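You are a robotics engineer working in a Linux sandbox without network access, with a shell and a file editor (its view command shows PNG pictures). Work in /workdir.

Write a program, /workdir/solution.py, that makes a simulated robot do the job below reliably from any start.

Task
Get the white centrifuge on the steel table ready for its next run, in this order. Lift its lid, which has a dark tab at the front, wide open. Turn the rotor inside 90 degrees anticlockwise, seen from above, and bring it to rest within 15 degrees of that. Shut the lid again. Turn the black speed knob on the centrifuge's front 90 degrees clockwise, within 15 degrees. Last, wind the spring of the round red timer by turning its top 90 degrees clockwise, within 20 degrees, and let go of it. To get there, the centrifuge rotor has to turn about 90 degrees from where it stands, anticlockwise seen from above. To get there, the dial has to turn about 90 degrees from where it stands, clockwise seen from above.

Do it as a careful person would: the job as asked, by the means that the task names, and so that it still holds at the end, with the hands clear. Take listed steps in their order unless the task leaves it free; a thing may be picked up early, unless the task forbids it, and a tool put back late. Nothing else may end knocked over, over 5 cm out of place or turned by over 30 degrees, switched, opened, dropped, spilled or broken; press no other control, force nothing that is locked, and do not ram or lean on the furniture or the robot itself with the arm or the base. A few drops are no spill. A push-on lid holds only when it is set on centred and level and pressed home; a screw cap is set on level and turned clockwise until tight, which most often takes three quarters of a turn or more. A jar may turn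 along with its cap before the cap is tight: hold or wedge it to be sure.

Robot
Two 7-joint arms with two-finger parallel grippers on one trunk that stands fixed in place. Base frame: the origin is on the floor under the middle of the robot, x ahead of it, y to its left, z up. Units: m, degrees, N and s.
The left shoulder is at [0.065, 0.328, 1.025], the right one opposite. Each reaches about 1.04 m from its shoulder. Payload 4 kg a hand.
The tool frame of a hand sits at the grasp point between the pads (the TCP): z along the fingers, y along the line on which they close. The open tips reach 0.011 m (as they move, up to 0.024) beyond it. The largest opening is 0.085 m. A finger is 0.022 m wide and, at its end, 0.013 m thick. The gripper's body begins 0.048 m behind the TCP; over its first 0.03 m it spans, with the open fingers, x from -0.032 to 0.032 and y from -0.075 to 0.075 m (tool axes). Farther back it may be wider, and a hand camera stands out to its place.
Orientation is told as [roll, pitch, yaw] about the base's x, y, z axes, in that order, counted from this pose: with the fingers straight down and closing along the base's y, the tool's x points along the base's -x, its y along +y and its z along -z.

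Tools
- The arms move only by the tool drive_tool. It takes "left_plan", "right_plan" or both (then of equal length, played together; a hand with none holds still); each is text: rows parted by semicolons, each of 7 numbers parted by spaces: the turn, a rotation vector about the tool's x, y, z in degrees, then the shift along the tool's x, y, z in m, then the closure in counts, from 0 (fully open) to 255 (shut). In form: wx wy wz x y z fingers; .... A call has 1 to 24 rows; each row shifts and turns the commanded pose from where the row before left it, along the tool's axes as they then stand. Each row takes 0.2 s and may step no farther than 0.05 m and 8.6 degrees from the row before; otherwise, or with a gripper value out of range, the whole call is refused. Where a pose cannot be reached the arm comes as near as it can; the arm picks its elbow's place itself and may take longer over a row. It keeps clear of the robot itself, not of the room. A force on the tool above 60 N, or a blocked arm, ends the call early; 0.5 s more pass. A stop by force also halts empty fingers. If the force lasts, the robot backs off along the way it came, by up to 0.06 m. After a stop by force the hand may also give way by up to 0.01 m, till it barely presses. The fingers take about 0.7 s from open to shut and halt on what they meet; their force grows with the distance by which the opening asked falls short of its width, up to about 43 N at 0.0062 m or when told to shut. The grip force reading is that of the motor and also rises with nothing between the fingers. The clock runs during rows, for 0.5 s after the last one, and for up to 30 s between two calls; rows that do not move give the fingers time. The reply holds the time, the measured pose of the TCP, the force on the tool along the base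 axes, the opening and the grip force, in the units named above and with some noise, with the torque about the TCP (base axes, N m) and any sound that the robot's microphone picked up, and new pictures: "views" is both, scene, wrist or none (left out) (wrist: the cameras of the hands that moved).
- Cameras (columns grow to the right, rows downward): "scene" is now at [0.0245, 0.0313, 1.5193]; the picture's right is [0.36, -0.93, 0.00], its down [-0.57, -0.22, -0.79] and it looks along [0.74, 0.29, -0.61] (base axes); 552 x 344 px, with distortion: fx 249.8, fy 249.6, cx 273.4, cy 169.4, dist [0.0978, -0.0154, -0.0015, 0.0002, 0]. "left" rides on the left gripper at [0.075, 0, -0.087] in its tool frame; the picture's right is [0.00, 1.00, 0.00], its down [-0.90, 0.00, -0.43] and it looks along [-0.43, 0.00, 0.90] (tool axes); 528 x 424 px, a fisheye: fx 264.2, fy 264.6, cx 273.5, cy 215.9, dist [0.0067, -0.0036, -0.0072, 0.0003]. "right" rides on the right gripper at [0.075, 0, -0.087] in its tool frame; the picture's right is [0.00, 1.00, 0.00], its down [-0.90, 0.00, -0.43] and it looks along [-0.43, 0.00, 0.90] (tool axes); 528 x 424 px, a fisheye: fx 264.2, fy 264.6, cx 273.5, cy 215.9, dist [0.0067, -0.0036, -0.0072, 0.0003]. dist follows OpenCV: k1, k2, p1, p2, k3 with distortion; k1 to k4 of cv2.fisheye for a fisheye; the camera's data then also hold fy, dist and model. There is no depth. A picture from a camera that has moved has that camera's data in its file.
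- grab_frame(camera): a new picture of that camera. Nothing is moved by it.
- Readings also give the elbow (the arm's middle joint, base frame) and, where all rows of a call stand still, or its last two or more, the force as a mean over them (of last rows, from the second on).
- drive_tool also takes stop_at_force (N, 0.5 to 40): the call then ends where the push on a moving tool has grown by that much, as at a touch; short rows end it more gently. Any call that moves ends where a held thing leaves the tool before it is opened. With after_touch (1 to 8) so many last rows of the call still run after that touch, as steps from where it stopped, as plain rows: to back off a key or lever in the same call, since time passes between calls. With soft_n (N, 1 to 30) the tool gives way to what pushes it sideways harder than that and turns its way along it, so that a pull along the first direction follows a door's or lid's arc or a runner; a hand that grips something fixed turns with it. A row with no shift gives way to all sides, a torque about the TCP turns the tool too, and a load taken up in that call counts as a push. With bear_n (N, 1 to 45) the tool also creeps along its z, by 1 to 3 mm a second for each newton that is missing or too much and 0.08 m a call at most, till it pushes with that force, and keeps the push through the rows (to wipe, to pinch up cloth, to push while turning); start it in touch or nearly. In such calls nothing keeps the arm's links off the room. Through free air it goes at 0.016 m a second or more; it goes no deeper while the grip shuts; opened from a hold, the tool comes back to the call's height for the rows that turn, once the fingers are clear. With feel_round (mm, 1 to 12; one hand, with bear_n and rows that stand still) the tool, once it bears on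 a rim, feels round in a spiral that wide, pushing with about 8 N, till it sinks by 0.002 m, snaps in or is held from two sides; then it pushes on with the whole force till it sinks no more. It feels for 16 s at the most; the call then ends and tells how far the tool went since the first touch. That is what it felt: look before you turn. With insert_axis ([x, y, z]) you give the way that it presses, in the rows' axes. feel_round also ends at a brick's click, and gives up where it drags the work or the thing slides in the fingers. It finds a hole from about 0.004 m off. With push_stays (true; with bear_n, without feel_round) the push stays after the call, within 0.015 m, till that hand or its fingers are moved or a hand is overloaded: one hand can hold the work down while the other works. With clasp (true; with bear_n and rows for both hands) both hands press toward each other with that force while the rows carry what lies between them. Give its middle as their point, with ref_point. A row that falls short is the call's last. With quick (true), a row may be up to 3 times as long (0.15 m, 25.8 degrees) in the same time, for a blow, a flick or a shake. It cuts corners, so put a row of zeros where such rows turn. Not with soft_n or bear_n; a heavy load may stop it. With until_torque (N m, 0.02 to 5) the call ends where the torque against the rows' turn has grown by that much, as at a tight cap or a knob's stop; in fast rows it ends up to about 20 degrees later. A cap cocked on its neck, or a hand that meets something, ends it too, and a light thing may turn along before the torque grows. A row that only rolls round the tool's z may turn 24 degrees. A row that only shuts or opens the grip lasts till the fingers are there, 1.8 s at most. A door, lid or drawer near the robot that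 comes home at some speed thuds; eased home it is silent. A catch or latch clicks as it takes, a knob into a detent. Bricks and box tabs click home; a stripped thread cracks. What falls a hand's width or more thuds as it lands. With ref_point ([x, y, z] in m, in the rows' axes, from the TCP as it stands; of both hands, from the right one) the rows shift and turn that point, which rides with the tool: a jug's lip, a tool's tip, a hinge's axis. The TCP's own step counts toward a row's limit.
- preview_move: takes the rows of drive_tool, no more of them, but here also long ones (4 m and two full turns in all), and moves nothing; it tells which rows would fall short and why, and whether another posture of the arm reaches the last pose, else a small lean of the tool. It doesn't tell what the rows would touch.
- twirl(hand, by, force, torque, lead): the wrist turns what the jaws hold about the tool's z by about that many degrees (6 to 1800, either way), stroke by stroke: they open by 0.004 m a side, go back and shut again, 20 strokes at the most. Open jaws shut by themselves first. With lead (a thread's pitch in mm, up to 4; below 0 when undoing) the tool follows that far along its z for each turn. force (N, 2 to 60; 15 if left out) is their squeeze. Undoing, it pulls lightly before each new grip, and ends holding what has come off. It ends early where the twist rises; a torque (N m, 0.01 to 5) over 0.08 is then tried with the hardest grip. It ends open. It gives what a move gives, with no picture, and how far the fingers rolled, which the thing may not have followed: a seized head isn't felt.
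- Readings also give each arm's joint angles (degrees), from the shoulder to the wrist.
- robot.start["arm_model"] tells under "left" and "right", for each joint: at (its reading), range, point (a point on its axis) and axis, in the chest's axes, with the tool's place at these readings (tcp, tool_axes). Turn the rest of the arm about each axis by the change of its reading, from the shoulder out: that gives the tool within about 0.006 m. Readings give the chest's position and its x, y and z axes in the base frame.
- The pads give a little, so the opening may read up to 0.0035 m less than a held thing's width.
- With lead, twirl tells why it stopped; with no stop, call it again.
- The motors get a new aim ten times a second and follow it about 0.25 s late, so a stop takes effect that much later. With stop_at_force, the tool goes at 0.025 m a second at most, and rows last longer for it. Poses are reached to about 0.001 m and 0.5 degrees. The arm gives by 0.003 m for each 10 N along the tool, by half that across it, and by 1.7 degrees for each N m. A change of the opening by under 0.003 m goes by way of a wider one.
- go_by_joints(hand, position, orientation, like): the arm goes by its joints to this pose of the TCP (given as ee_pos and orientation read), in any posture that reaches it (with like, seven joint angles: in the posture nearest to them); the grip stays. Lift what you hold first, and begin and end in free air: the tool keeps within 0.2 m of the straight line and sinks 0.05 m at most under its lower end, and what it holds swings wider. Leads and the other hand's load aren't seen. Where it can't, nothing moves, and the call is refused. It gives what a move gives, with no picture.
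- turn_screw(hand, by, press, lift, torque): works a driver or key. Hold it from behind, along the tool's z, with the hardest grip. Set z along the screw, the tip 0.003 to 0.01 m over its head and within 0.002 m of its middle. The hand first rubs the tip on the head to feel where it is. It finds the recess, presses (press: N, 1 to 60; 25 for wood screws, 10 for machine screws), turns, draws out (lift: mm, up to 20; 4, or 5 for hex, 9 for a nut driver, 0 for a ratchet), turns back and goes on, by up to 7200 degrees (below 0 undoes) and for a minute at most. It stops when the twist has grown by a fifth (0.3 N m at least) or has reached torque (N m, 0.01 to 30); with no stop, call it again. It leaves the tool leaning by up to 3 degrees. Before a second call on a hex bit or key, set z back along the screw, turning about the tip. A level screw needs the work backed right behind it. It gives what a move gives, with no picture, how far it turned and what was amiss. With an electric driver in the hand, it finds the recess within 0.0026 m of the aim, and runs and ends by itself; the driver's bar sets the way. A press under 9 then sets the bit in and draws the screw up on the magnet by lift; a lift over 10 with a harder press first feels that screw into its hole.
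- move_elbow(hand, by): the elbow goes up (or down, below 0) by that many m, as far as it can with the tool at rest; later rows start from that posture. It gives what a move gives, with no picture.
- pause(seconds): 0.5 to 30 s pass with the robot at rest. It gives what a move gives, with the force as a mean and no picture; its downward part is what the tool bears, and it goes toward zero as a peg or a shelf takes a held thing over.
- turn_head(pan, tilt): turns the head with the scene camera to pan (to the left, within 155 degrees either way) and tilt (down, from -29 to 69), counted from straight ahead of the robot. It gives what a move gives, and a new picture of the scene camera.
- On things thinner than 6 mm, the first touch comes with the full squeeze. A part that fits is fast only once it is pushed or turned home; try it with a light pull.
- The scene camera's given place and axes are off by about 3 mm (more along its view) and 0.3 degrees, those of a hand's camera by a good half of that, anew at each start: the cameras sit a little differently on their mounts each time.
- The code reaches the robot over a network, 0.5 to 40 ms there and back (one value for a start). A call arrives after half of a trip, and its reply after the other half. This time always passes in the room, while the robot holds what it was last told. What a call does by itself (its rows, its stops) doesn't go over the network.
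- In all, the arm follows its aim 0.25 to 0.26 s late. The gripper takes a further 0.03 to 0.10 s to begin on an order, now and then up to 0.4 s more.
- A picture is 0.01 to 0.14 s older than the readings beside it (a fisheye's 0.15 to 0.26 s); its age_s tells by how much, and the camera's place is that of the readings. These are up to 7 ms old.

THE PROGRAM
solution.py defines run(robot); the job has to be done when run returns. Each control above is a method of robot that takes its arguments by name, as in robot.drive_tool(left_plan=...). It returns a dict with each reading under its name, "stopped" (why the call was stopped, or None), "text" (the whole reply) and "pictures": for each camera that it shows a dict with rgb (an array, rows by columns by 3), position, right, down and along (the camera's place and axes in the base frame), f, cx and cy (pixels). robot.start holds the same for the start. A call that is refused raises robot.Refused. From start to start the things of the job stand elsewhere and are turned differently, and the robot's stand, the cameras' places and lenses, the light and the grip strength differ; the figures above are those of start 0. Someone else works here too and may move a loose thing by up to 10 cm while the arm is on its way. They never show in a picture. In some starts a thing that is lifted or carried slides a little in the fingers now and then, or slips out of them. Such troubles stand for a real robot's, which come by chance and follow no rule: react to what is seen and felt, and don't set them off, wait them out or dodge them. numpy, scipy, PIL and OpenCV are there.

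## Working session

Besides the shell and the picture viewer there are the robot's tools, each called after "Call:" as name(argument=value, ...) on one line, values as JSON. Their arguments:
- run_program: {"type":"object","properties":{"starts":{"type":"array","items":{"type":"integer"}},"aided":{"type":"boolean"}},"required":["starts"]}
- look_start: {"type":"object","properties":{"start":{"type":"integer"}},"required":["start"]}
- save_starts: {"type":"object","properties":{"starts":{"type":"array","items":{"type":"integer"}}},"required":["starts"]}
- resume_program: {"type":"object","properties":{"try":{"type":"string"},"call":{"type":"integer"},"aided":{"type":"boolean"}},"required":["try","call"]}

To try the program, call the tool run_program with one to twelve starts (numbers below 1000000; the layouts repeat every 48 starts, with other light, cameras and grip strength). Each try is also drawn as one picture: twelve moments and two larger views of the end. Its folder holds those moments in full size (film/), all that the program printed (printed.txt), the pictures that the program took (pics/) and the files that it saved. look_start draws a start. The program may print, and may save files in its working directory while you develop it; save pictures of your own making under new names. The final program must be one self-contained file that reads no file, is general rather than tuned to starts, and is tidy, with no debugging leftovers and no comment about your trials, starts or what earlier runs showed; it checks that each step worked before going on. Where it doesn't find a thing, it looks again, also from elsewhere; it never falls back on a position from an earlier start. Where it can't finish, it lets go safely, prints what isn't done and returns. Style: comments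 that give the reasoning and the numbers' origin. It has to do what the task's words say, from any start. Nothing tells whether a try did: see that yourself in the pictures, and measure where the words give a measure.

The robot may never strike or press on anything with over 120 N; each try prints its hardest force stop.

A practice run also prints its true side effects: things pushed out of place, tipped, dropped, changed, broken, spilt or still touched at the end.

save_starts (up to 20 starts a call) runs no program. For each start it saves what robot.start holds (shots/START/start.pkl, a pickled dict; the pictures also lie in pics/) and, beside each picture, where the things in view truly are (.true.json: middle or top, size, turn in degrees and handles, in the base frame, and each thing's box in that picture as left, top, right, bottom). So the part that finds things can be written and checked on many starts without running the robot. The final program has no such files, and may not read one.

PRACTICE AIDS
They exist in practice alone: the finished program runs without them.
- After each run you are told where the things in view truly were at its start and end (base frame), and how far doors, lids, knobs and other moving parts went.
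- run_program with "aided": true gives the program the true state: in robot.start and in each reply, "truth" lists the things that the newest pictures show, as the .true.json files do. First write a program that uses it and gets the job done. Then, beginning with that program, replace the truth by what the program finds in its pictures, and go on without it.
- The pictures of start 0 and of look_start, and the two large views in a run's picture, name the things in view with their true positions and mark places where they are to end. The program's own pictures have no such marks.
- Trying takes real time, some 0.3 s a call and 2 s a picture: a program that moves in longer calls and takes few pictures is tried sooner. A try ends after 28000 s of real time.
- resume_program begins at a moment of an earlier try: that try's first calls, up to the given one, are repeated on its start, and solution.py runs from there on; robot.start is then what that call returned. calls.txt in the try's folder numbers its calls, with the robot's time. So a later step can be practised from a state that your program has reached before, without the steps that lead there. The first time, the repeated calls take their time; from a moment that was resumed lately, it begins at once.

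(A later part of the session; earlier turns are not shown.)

Call:
run_program(starts=[428,388,420,422,431,391,414,397,398,400,404,405])

```text
start 428: the program ran to its end; ended at 360 s after 196 calls; force stops 0; side effects: none; picture: runs/047_start428/film.png
truly, at the start (base frame, m): centrifuge lid middle [0.549, -0.35, 1.076], turned to -0.0 degrees (shut 0.0, open 100.0); centrifuge speed knob middle [0.401, -0.38, 0.932], turned to 0.0 degrees (shut 0.0, open 270.0); dial middle [0.492, -0.591, 0.948], turned to 0.0 degrees (shut 0.0, open 355.0); centrifuge power button middle [0.407, -0.434, 0.926], slid to -0.0 (shut 0.0, open 0.002); centrifuge middle [0.552, -0.35, 0.98], turned -90.0 degrees; lab timer middle [0.492, -0.591, 0.917], turned -71.0 degrees
truly, at the end (base frame, m): centrifuge lid middle [0.549, -0.35, 1.076], turned to -0.0 degrees (shut 0.0, open 100.0); centrifuge speed knob middle [0.401, -0.38, 0.932], turned to 89.5 degrees (shut 0.0, open 270.0); dial middle [0.5, -0.598, 0.948], turned to 90.2 degrees (shut 0.0, open 355.0); centrifuge middle [0.552, -0.35, 0.98], turned -90.0 degrees; centrifuge power button middle [0.407, -0.434, 0.926], slid to -0.0 (shut 0.0, open 0.002); lab timer middle [0.5, -0.598, 0.917], turned -78.0 degrees
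truly, parts that move: centrifuge lid turns from 0 (shut) to 100 (open) degrees: -0 at the start, -0 to 100 on the way, -0 at the end; centrifuge speed knob turns from 0 (shut) to 270 (open) degrees: 0 at the start, 0 to 89.5 on the way, 89.5 at the end; dial turns from 0 (shut) to 355 (open) degrees: 0 at the start, 0 to 93.4 on the way, 90.2 at the end; centrifuge power button slides from 0 (shut) to 2 (open) mm: -0 at the start, -0 to -0 on the way, -0 at the end; centrifuge rotor turns from 0 (shut) to 180 (open) degrees: -0 at the start, -0.1 to 90 on the way, 89.9 at the end; lab balance tare button slides from 0 (shut) to 2 (open) mm: -0 at the start, -0 to -0 on the way, -0 at the end; lab balance side door slides from 0 (shut) to 108 (open) mm: 0 at the start, 0 to 0 on the way, 0 at the end
Done: rotor 90 degrees anticlockwise, speed knob 89 and timer 92 degrees clockwise, lid shut.

start 388: the program ran to its end; ended at 341 s after 198 calls; force stops 0; side effects: none; picture: runs/047_start388/film.png
truly, at the start (base frame, m): centrifuge lid middle [0.549, -0.35, 1.076], turned to -0.0 degrees (shut 0.0, open 100.0); centrifuge speed knob middle [0.401, -0.38, 0.932], turned to 0.0 degrees (shut 0.0, open 270.0); dial middle [0.338, -0.32, 0.948], turned to 0.0 degrees (shut 0.0, open 355.0); lab timer middle [0.338, -0.32, 0.917], turned -69.0 degrees; centrifuge power button middle [0.407, -0.434, 0.926], slid to -0.0 (shut 0.0, open 0.002); centrifuge middle [0.552, -0.35, 0.98], turned -90.0 degrees
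truly, at the end (base frame, m): centrifuge lid middle [0.549, -0.35, 1.076], turned to -0.0 degrees (shut 0.0, open 100.0); centrifuge speed knob middle [0.401, -0.38, 0.932], turned to 90.0 degrees (shut 0.0, open 270.0); dial middle [0.334, -0.32, 0.948], turned to 88.0 degrees (shut 0.0, open 355.0); centrifuge power button middle [0.407, -0.434, 0.926], slid to -0.0 (shut 0.0, open 0.002); lab timer middle [0.334, -0.32, 0.917], turned -79.0 degrees
truly, parts that move: centrifuge lid turns from 0 (shut) to 100 (open) degrees: -0 at the start, -0 to 100 on the way, -0 at the end; centrifuge speed knob turns from 0 (shut) to 270 (open) degrees: 0 at the start, 0 to 90 on the way, 90 at the end; dial turns from 0 (shut) to 355 (open) degrees: 0 at the start, 0 to 90.1 on the way, 88 at the end; centrifuge power button slides from 0 (shut) to 2 (open) mm: -0 at the start, -0 to -0 on the way, -0 at the end; centrifuge rotor turns from 0 (shut) to 180 (open) degrees: -0 at the start, -0.1 to 89.5 on the way, 89.4 at the end
Done: rotor 90 degrees anticlockwise, speed knob 90 and timer 94 degrees clockwise, lid shut.

start 420: the program ran to its end; ended at 287 s after 166 calls; force stops 0; side effects: none; picture: runs/047_start420/film.png
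truly, at the start (base frame, m): centrifuge lid middle [0.45, 0.649, 1.076], turned to -0.0 degrees (shut 0.0, open 100.0); centrifuge speed knob middle [0.48, 0.501, 0.932], turned to 0.0 degrees (shut 0.0, open 270.0); dial middle [0.365, 0.452, 0.948], turned to 0.0 degrees (shut 0.0, open 355.0); centrifuge middle [0.45, 0.652, 0.98], turned 0.0 degrees; lab timer middle [0.365, 0.452, 0.917], turned 178.0 degrees; centrifuge plug middle [0.35, 0.988, 1.1], turned 0.0 degrees; centrifuge cord middle [0.376, 0.92, 0.943]
truly, at the end (base frame, m): centrifuge lid middle [0.45, 0.649, 1.076], turned to -0.0 degrees (shut 0.0, open 100.0); centrifuge speed knob middle [0.48, 0.501, 0.932], turned to 90.2 degrees (shut 0.0, open 270.0); dial middle [0.367, 0.454, 0.948], turned to 88.9 degrees (shut 0.0, open 355.0); centrifuge middle [0.45, 0.652, 0.98], turned 0.0 degrees; lab timer middle [0.367, 0.454, 0.917], turned 175.0 degrees; centrifuge plug middle [0.35, 0.988, 1.1], turned 0.0 degrees; centrifuge cord middle [0.376, 0.92, 0.943]; centrifuge power button middle [0.534, 0.507, 0.926], slid to -0.0 (shut 0.0, open 0.002)
truly, parts that move: centrifuge lid turns from 0 (shut) to 100 (open) degrees: -0 at the start, -0 to 100 on the way, -0 at the end; centrifuge speed knob turns from 0 (shut) to 270 (open) degrees: 0 at the start, 0 to 90.2 on the way, 90.2 at the end; dial turns from 0 (shut) to 355 (open) degrees: 0 at the start, 0 to 91.1 on the way, 88.9 at the end; centrifuge power button slides from 0 (shut) to 2 (open) mm: -0 at the start, -0 to -0 on the way, -0 at the end; centrifuge rotor turns from 0 (shut) to 180 (open) degrees: -0 at the start, -0 to 92.2 on the way, 92.2 at the end
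Done: rotor 92 degrees anticlockwise, speed knob 90 and timer 94 degrees clockwise, lid shut.

start 422: the program ran to its end; ended at 299 s after 171 calls; force stops 0; side effects: none; picture: runs/047_start422/film.png
truly, at the start (base frame, m): centrifuge lid middle [0.699, 0.3, 1.076], turned to -0.0 degrees (shut 0.0, open 100.0); centrifuge speed knob middle [0.551, 0.27, 0.932], turned to 0.0 degrees (shut 0.0, open 270.0); dial middle [0.499, -0.312, 0.948], turned to 0.0 degrees (shut 0.0, open 355.0); waste bottle middle [0.5, -0.47, 0.988], turned -90.0 degrees; lab timer middle [0.499, -0.312, 0.917], turned 80.0 degrees; lab balance tare button middle [0.601, -0.31, 0.961], slid to -0.0 (shut 0.0, open 0.002); centrifuge power button middle [0.557, 0.216, 0.926], slid to -0.0 (shut 0.0, open 0.002); lab balance side door middle [0.72, -0.351, 1.092], slid to 0.0 (shut 0.0, open 0.108); centrifuge middle [0.702, 0.3, 0.98], turned -90.0 degrees; stirrer plate heat dial middle [0.563, -0.605, 0.95], turned to 270.0 degrees (shut 270.0, open 0.0); balance pan middle [0.721, -0.25, 0.993], turned -90.0 degrees; stirrer plate stir dial middle [0.563, -0.695, 0.95], turned to 0.0 degrees (shut 0.0, open 180.0)
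truly, at the end (base frame, m): centrifuge lid middle [0.699, 0.3, 1.076], turned to -0.0 degrees (shut 0.0, open 100.0); centrifuge speed knob middle [0.551, 0.27, 0.932], turned to 90.7 degrees (shut 0.0, open 270.0); dial middle [0.499, -0.315, 0.948], turned to 89.2 degrees (shut 0.0, open 355.0); centrifuge power button middle [0.557, 0.216, 0.926], slid to -0.0 (shut 0.0, open 0.002); centrifuge middle [0.702, 0.3, 0.98], turned -90.0 degrees; bottle cap middle [0.5, -0.47, 1.069], turned -90.0 degrees; waste bottle middle [0.5, -0.47, 0.988], turned -90.0 degrees; stirrer plate heat dial middle [0.563, -0.605, 0.95], turned to 270.0 degrees (shut 270.0, open 0.0)
truly, parts that move: centrifuge lid turns from 0 (shut) to 100 (open) degrees: -0 at the start, -0 to 100 on the way, -0 at the end; centrifuge speed knob turns from 0 (shut) to 270 (open) degrees: 0 at the start, 0 to 90.7 on the way, 90.7 at the end; dial turns from 0 (shut) to 355 (open) degrees: 0 at the start, 0 to 91.8 on the way, 89.2 at the end; lab balance tare button slides from 0 (shut) to 2 (open) mm: -0 at the start, -0 to -0 on the way, -0 at the end; centrifuge power button slides from 0 (shut) to 2 (open) mm: -0 at the start, -0 to -0 on the way, -0 at the end; lab balance side door slides from 0 (shut) to 108 (open) mm: 0 at the start, 0 to 0 on the way, 0 at the end; stirrer plate heat dial turns from 270 (shut) to 0 (open) degrees: 270 at the start, 270 to 270 on the way, 270 at the end; stirrer plate stir dial turns from 0 (shut) to 180 (open) degrees: 0 at the start, 0 to 0 on the way, 0 at the end
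Done: rotor 89 degrees anticlockwise, speed knob 90 and timer 94 degrees clockwise, lid shut.

start 431: the program ran to its end; ended at 286 s after 166 calls; force stops 0; side effects: none; picture: runs/047_start431/film.png
truly, at the start (base frame, m): centrifuge lid middle [0.45, 0.549, 1.076], turned to -0.0 degrees (shut 0.0, open 100.0); centrifuge speed knob middle [0.48, 0.401, 0.932], turned to 0.0 degrees (shut 0.0, open 270.0); dial middle [0.725, 0.577, 0.948], turned to 0.0 degrees (shut 0.0, open 355.0); centrifuge plug middle [0.35, 0.888, 1.1], turned 0.0 degrees; centrifuge cord middle [0.376, 0.82, 0.943]; centrifuge middle [0.45, 0.552, 0.98], turned 0.0 degrees
truly, at the end (base frame, m): centrifuge lid middle [0.45, 0.549, 1.076], turned to -0.0 degrees (shut 0.0, open 100.0); centrifuge speed knob middle [0.48, 0.401, 0.932], turned to 90.2 degrees (shut 0.0, open 270.0); dial middle [0.728, 0.575, 0.948], turned to 89.0 degrees (shut 0.0, open 355.0); centrifuge plug middle [0.35, 0.888, 1.1], turned 0.0 degrees; centrifuge cord middle [0.376, 0.82, 0.943]; centrifuge middle [0.45, 0.552, 0.98], turned 0.0 degrees
truly, parts that move: centrifuge lid turns from 0 (shut) to 100 (open) degrees: -0 at the start, -0 to 100 on the way, -0 at the end; centrifuge speed knob turns from 0 (shut) to 270 (open) degrees: 0 at the start, 0 to 90.2 on the way, 90.2 at the end; dial turns from 0 (shut) to 355 (open) degrees: 0 at the start, 0 to 91 on the way, 89 at the end; centrifuge power button slides from 0 (shut) to 2 (open) mm: -0 at the start, -0 to -0 on the way, -0 at the end; centrifuge rotor turns from 0 (shut) to 180 (open) degrees: 0 at the start, 0 to 90.5 on the way, 90.4 at the end; lab balance side door slides from 0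 (shut) to 108 (open) mm: 0 at the start, 0 to 0 on the way, 0 at the end
Done: rotor 90 degrees anticlockwise, speed knob 90 and timer 94 degrees clockwise, lid shut.

start 391: the program ran to its end; ended at 340 s after 184 calls; force stops 0; side effects: none; picture: runs/047_start391/film.png
truly, at the start (base frame, m): centrifuge lid middle [0.599, -0.4, 1.076], turned to -0.0 degrees (shut 0.0, open 100.0); centrifuge speed knob middle [0.451, -0.43, 0.932], turned to 0.0 degrees (shut 0.0, open 270.0); dial middle [0.579, -0.656, 0.948], turned to 0.0 degrees (shut 0.0, open 355.0); centrifuge power button middle [0.457, -0.484, 0.926], slid to -0.0 (shut 0.0, open 0.002); centrifuge middle [0.602, -0.4, 0.98], turned -90.0 degrees; lab timer middle [0.579, -0.656, 0.917], turned 55.0 degrees
truly, at the end (base frame, m): centrifuge lid middle [0.599, -0.4, 1.076], turned to -0.0 degrees (shut 0.0, open 100.0); centrifuge speed knob middle [0.451, -0.43, 0.932], turned to 90.5 degrees (shut 0.0, open 270.0); dial middle [0.584, -0.66, 0.948], turned to 89.7 degrees (shut 0.0, open 355.0); centrifuge middle [0.602, -0.4, 0.98], turned -90.0 degrees
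truly, parts that move: centrifuge lid turns from 0 (shut) to 100 (open) degrees: -0 at the start, -0 to 100 on the way, -0 at the end; centrifuge speed knob turns from 0 (shut) to 270 (open) degrees: 0 at the start, 0 to 91.1 on the way, 90.5 at the end; dial turns from 0 (shut) to 355 (open) degrees: 0 at the start, 0 to 92.4 on the way, 89.7 at the end; centrifuge power button slides from 0 (shut) to 2 (open) mm: -0 at the start, -0 to -0 on the way, -0 at the end; centrifuge rotor turns from 0 (shut) to 180 (open) degrees: -0 at the start, -0.3 to 90.4 on the way, 90.4 at the end; lab balance side door slides from 0 (shut) to 108 (open) mm: 0 at the start, 0 to 0 on the way, 0 at the end
Done: rotor 91 degrees anticlockwise, speed knob 88 and timer 94 degrees clockwise, lid shut.

start 414: the program ran to its end; ended at 335 s after 179 calls; force stops 0; side effects: none; picture: runs/047_start414/film.png
truly, at the start (base frame, m): centrifuge lid middle [0.599, 0.3, 1.076], turned to -0.0 degrees (shut 0.0, open 100.0); centrifuge speed knob middle [0.451, 0.27, 0.932], turned to 0.0 degrees (shut 0.0, open 270.0); dial middle [0.64, 0.112, 0.948], turned to 0.0 degrees (shut 0.0, open 355.0); bottle cap middle [0.4, -0.47, 1.069], turned -90.0 degrees; waste bottle middle [0.4, -0.47, 0.988], turned -90.0 degrees; lab balance tare button middle [0.501, -0.31, 0.961], slid to -0.0 (shut 0.0, open 0.002); lab balance side door middle [0.62, -0.351, 1.092], slid to 0.0 (shut 0.0, open 0.108); centrifuge power button middle [0.457, 0.216, 0.926], slid to -0.0 (shut 0.0, open 0.002); centrifuge middle [0.602, 0.3, 0.98], turned -90.0 degrees; balance pan middle [0.621, -0.25, 0.993], turned -90.0 degrees; stirrer plate heat dial middle [0.463, -0.605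, 0.95], turned to 270.0 degrees (shut 270.0, open 0.0); lab timer middle [0.64, 0.112, 0.917], turned -169.0 degrees; stirrer plate stir dial middle [0.463, -0.695, 0.95], turned to 0.0 degrees (shut 0.0, open 180.0); stirrer plate middle [0.605, -0.65, 0.95], turned -90.0 degrees
truly, at the end (base frame, m): centrifuge lid middle [0.599, 0.3, 1.076], turned to -0.0 degrees (shut 0.0, open 100.0); centrifuge speed knob middle [0.451, 0.27, 0.932], turned to 90.4 degrees (shut 0.0, open 270.0); dial middle [0.642, 0.111, 0.948], turned to 89.1 degrees (shut 0.0, open 355.0); bottle cap middle [0.4, -0.47, 1.069], turned -90.0 degrees; lab balance side door middle [0.62, -0.351, 1.092], slid to 0.0 (shut 0.0, open 0.108); waste bottle middle [0.4, -0.47, 0.988], turned -90.0 degrees; lab balance tare button middle [0.501, -0.31, 0.961], slid to -0.0 (shut 0.0, open 0.002); balance pan middle [0.621, -0.25, 0.993], turned -90.0 degrees; stirrer plate heat dial middle [0.463, -0.605, 0.95], turned to 270.0 degrees (shut 270.0, open 0.0)
truly, parts that move: centrifuge lid turns from 0 (shut) to 100 (open) degrees: -0 at the start, -0 to 100 on the way, -0 at the end; centrifuge speed knob turns from 0 (shut) to 270 (open) degrees: 0 at the start, 0 to 90.4 on the way, 90.4 at the end; dial turns from 0 (shut) to 355 (open) degrees: 0 at the start, 0 to 91.5 on the way, 89.1 at the end; lab balance tare button slides from 0 (shut) to 2 (open) mm: -0 at the start, -0 to -0 on the way, -0 at the end; lab balance side door slides from 0 (shut) to 108 (open) mm: 0 at the start, 0 to 0 on the way, 0 at the end; centrifuge power button slides from 0 (shut) to 2 (open) mm: -0 at the start, -0 to -0 on the way, -0 at the end; stirrer plate heat dial turns from 270 (shut) to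 0 (open) degrees: 270 at the start, 270 to 270 on the way, 270 at the end; stirrer plate stir dial turns from 0 (shut) to 180 (open) degrees: 0 at the start, 0 to 0 on the way, 0 at the end
Done: rotor 91 degrees anticlockwise, speed knob 91 and timer 94 degrees clockwise, lid shut.

start 397: the program ran to its end; ended at 328 s after 175 calls; force stops 0; side effects: none; picture: runs/047_start397/film.png
truly, at the start (base frame, m): centrifuge lid middle [0.742, 0.176, 1.076], turned to -0.0 degrees (shut 0.0, open 100.0); centrifuge speed knob middle [0.658, 0.05, 0.932], turned to 0.0 degrees (shut 0.0, open 270.0); dial middle [0.787, -0.148, 0.948], turned to 0.0 degrees (shut 0.0, open 355.0); centrifuge middle [0.744, 0.178, 0.98], turned -45.0 degrees
truly, at the end (base frame, m): centrifuge lid middle [0.742, 0.176, 1.076], turned to -0.0 degrees (shut 0.0, open 100.0); centrifuge speed knob middle [0.658, 0.05, 0.932], turned to 90.6 degrees (shut 0.0, open 270.0); dial middle [0.791, -0.147, 0.948], turned to 87.5 degrees (shut 0.0, open 355.0)
truly, parts that move: centrifuge lid turns from 0 (shut) to 100 (open) degrees: -0 at the start, -0 to 100 on the way, -0 at the end; centrifuge speed knob turns from 0 (shut) to 270 (open) degrees: 0 at the start, 0 to 90.6 on the way, 90.6 at the end; dial turns from 0 (shut) to 355 (open) degrees: 0 at the start, 0 to 88.8 on the way, 87.5 at the end; centrifuge power button slides from 0 (shut) to 2 (open) mm: -0 at the start, -0 to -0 on the way, -0 at the end; centrifuge rotor turns from 0 (shut) to 180 (open) degrees: 0 at the start, 0 to 90.4 on the way, 90.4 at the end; lab balance tare button slides from 0 (shut) to 2 (open) mm: -0 at the start, -0 to -0 on the way, -0 at the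 end
Done: rotor 90 degrees anticlockwise, speed knob 90 and timer 93 degrees clockwise, lid shut.

start 398: the program ran to its end; ended at 357 s after 193 calls; force stops 0; side effects: none; picture: runs/047_start398/film.png
truly, at the start (base frame, m): centrifuge lid middle [0.649, -0.4, 1.076], turned to -0.0 degrees (shut 0.0, open 100.0); centrifuge speed knob middle [0.501, -0.43, 0.932], turned to 0.0 degrees (shut 0.0, open 270.0); dial middle [0.65, -0.656, 0.948], turned to 0.0 degrees (shut 0.0, open 355.0); centrifuge middle [0.652, -0.4, 0.98], turned -90.0 degrees
truly, at the end (base frame, m): centrifuge lid middle [0.649, -0.4, 1.076], turned to -0.0 degrees (shut 0.0, open 100.0); centrifuge speed knob middle [0.501, -0.43, 0.932], turned to 90.3 degrees (shut 0.0, open 270.0); dial middle [0.65, -0.654, 0.948], turned to 86.3 degrees (shut 0.0, open 355.0); centrifuge power button middle [0.507, -0.484, 0.926], slid to -0.0 (shut 0.0, open 0.002); centrifuge middle [0.652, -0.4, 0.98], turned -90.0 degrees
truly, parts that move: centrifuge lid turns from 0 (shut) to 100 (open) degrees: -0 at the start, -0 to 100 on the way, -0 at the end; centrifuge speed knob turns from 0 (shut) to 270 (open) degrees: 0 at the start, 0 to 90.3 on the way, 90.3 at the end; dial turns from 0 (shut) to 355 (open) degrees: 0 at the start, 0 to 89 on the way, 86.3 at the end; centrifuge power button slides from 0 (shut) to 2 (open) mm: -0 at the start, -0 to -0 on the way, -0 at the end; centrifuge rotor turns from 0 (shut) to 180 (open) degrees: -0 at the start, -0 to 90.5 on the way, 90.5 at the end; lab balance side door slides from 0 (shut) to 108 (open) mm: 0 at the start, 0 to 0 on the way, 0 at the end
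Done: rotor 90 degrees anticlockwise, speed knob 89 and timer 93 degrees clockwise, lid shut.

start 400: the program ran to its end; ended at 309 s after 173 calls; force stops 0; side effects: none; picture: runs/047_start400/film.png
truly, at the start (base frame, m): centrifuge lid middle [0.599, -0.4, 1.076], turned to -0.0 degrees (shut 0.0, open 100.0); centrifuge speed knob middle [0.451, -0.43, 0.932], turned to 0.0 degrees (shut 0.0, open 270.0); dial middle [0.603, -0.656, 0.948], turned to 0.0 degrees (shut 0.0, open 355.0); centrifuge power button middle [0.457, -0.484, 0.926], slid to -0.0 (shut 0.0, open 0.002); centrifuge middle [0.602, -0.4, 0.98], turned -90.0 degrees; lab timer middle [0.603, -0.656, 0.917], turned -55.0 degrees
truly, at the end (base frame, m): centrifuge lid middle [0.599, -0.4, 1.076], turned to -0.0 degrees (shut 0.0, open 100.0); centrifuge speed knob middle [0.451, -0.43, 0.932], turned to 90.7 degrees (shut 0.0, open 270.0); dial middle [0.605, -0.662, 0.948], turned to 89.2 degrees (shut 0.0, open 355.0); centrifuge middle [0.602, -0.4, 0.98], turned -90.0 degrees
truly, parts that move: centrifuge lid turns from 0 (shut) to 100 (open) degrees: -0 at the start, -0 to 100 on the way, -0 at the end; centrifuge speed knob turns from 0 (shut) to 270 (open) degrees: 0 at the start, 0 to 90.8 on the way, 90.7 at the end; dial turns from 0 (shut) to 355 (open) degrees: 0 at the start, 0 to 91.5 on the way, 89.2 at the end; centrifuge power button slides from 0 (shut) to 2 (open) mm: -0 at the start, -0 to -0 on the way, -0 at the end; centrifuge rotor turns from 0 (shut) to 180 (open) degrees: -0 at the start, -0 to 91 on the way, 91 at the end; lab balance side door slides from 0 (shut) to 108 (open) mm: 0 at the start, 0 to 0 on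 the way, 0 at the end
Done: rotor 91 degrees anticlockwise, speed knob 88 and timer 93 degrees clockwise, lid shut.

start 404: the program ran to its end; ended at 343 s after 182 calls; force stops 0; side effects: none; picture: runs/047_start404/film.png
truly, at the start (base frame, m): centrifuge lid middle [0.636, 0.212, 1.076], turned to -0.0 degrees (shut 0.0, open 100.0); centrifuge speed knob middle [0.552, 0.085, 0.932], turned to 0.0 degrees (shut 0.0, open 270.0); dial middle [0.69, -0.154, 0.948], turned to 0.0 degrees (shut 0.0, open 355.0); centrifuge middle [0.638, 0.214, 0.98], turned -45.0 degrees; centrifuge power button middle [0.594, 0.051, 0.926], slid to -0.0 (shut 0.0, open 0.002); lab timer middle [0.69, -0.154, 0.917], turned -20.0 degrees
truly, at the end (base frame, m): centrifuge lid middle [0.636, 0.212, 1.076], turned to -0.0 degrees (shut 0.0, open 100.0); centrifuge speed knob middle [0.552, 0.085, 0.932], turned to 89.5 degrees (shut 0.0, open 270.0); dial middle [0.694, -0.153, 0.948], turned to 82.6 degrees (shut 0.0, open 355.0); centrifuge middle [0.638, 0.214, 0.98], turned -45.0 degrees
truly, parts that move: centrifuge lid turns from 0 (shut) to 100 (open) degrees: -0 at the start, -0 to 100 on the way, -0 at the end; centrifuge speed knob turns from 0 (shut) to 270 (open) degrees: 0 at the start, 0 to 89.5 on the way, 89.5 at the end; dial turns from 0 (shut) to 355 (open) degrees: 0 at the start, 0 to 85 on the way, 82.6 at the end; centrifuge power button slides from 0 (shut) to 2 (open) mm: -0 at the start, -0 to -0 on the way, -0 at the end; centrifuge rotor turns from 0 (shut) to 180 (open) degrees: 0 at the start, 0 to 92.2 on the way, 92.2 at the end
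Done: rotor 92 degrees anticlockwise, speed knob 91 and timer 93 degrees clockwise, lid shut.

start 405: the program ran to its end; ended at 355 s after 189 calls; force stops 0; side effects: none; picture: runs/047_start405/film.png
truly, at the start (base frame, m): centrifuge lid middle [0.707, 0.141, 1.076], turned to -0.0 degrees (shut 0.0, open 100.0); centrifuge speed knob middle [0.623, 0.015, 0.932], turned to 0.0 degrees (shut 0.0, open 270.0); dial middle [0.883, -0.245, 0.948], turned to 0.0 degrees (shut 0.0, open 355.0); centrifuge middle [0.709, 0.143, 0.98], turned -45.0 degrees
truly, at the end (base frame, m): centrifuge lid middle [0.707, 0.141, 1.076], turned to -0.0 degrees (shut 0.0, open 100.0); centrifuge speed knob middle [0.623, 0.015, 0.932], turned to 89.3 degrees (shut 0.0, open 270.0); dial middle [0.886, -0.241, 0.948], turned to 85.7 degrees (shut 0.0, open 355.0)
truly, parts that move: centrifuge lid turns from 0 (shut) to 100 (open) degrees: -0 at the start, -0 to 100 on the way, -0 at the end; centrifuge speed knob turns from 0 (shut) to 270 (open) degrees: 0 at the start, 0 to 89.3 on the way, 89.3 at the end; dial turns from 0 (shut) to 355 (open) degrees: 0 at the start, 0 to 87.3 on the way, 85.7 at the end; centrifuge power button slides from 0 (shut) to 2 (open) mm: -0 at the start, -0 to -0 on the way, -0 at the end; centrifuge rotor turns from 0 (shut) to 180 (open) degrees: 0 at the start, 0 to 89.8 on the way, 89.8 at the end; lab balance side door slides from 0 (shut) to 108 (open) mm: 0 at the start, 0 to 0 on the way, 0 at the end; lab balance tare button slides from 0 (shut) to 2 (open) mm: -0 at the start, -0 to -0 on the way, -0 at the end
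Done: rotor 90 degrees anticlockwise, speed knob 90 and timer 93 degrees clockwise, lid shut.
```

View /workdir/runs/047_start428/film.png

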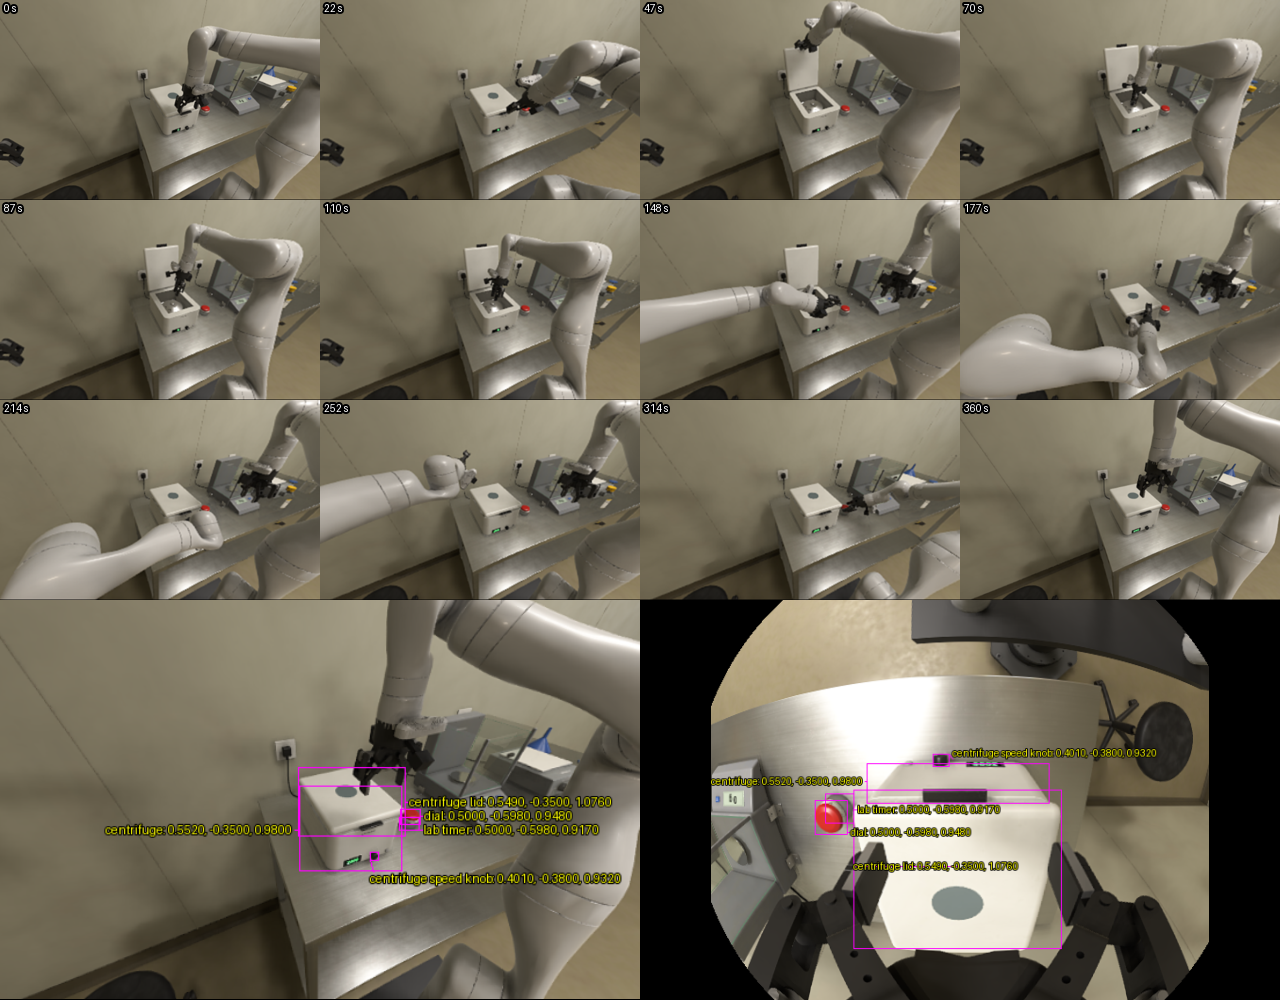

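```bash
cd /workdir; md5sum solution.py runs/047_start428/solution.py; grep -h -v '^Done' runs/047_*/printed.txt; tail -32 solution.py
```

```text
bd65b3fe550ec4309867c537628609bd  solution.py
bd65b3fe550ec4309867c537628609bd  runs/047_start428/solution.py
        with contextlib.suppress(Trouble, rig.robot.Refused):
            if close(hand) and hand.travel(hand.home) and close(hand):
                hand.drive(shift(0.1 * Z) @ hand.aim)


STEPS = ["opening the lid", "turning the rotor", "shutting the lid", "turning the speed knob", "winding the timer"]


def run(robot):
    warnings.filterwarnings("ignore", "Gimbal lock")  # level fingers: any of the equal angles will do
    rig, done = Rig(robot), 0
    try:
        find_bench(rig)
        job = Job(rig)
        for name, step in zip(STEPS, job.steps):
            for tries_left in (3, 2, 1, 0):
                try:
                    step()
                    break
                except (Trouble, robot.Refused) as trouble:
                    print(f"While {name}: {trouble}")
                    let_go(rig)
                    if not tries_left:
                        raise
                    take_stock(rig)
            done += 1
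        print(f"Done: rotor {job.rotor.turned:.0f} degrees anticlockwise, speed knob {-job.knob.turned:.0f} and "
              f"timer {-job.timer.turned:.0f} degrees clockwise, lid shut.")
    except (Trouble, robot.Refused) as trouble:
        print(f"Given up ({trouble}). Not done: {', '.join(STEPS[done:])}.")
    if rig.bench is not None:
        clear_hands(rig)
```

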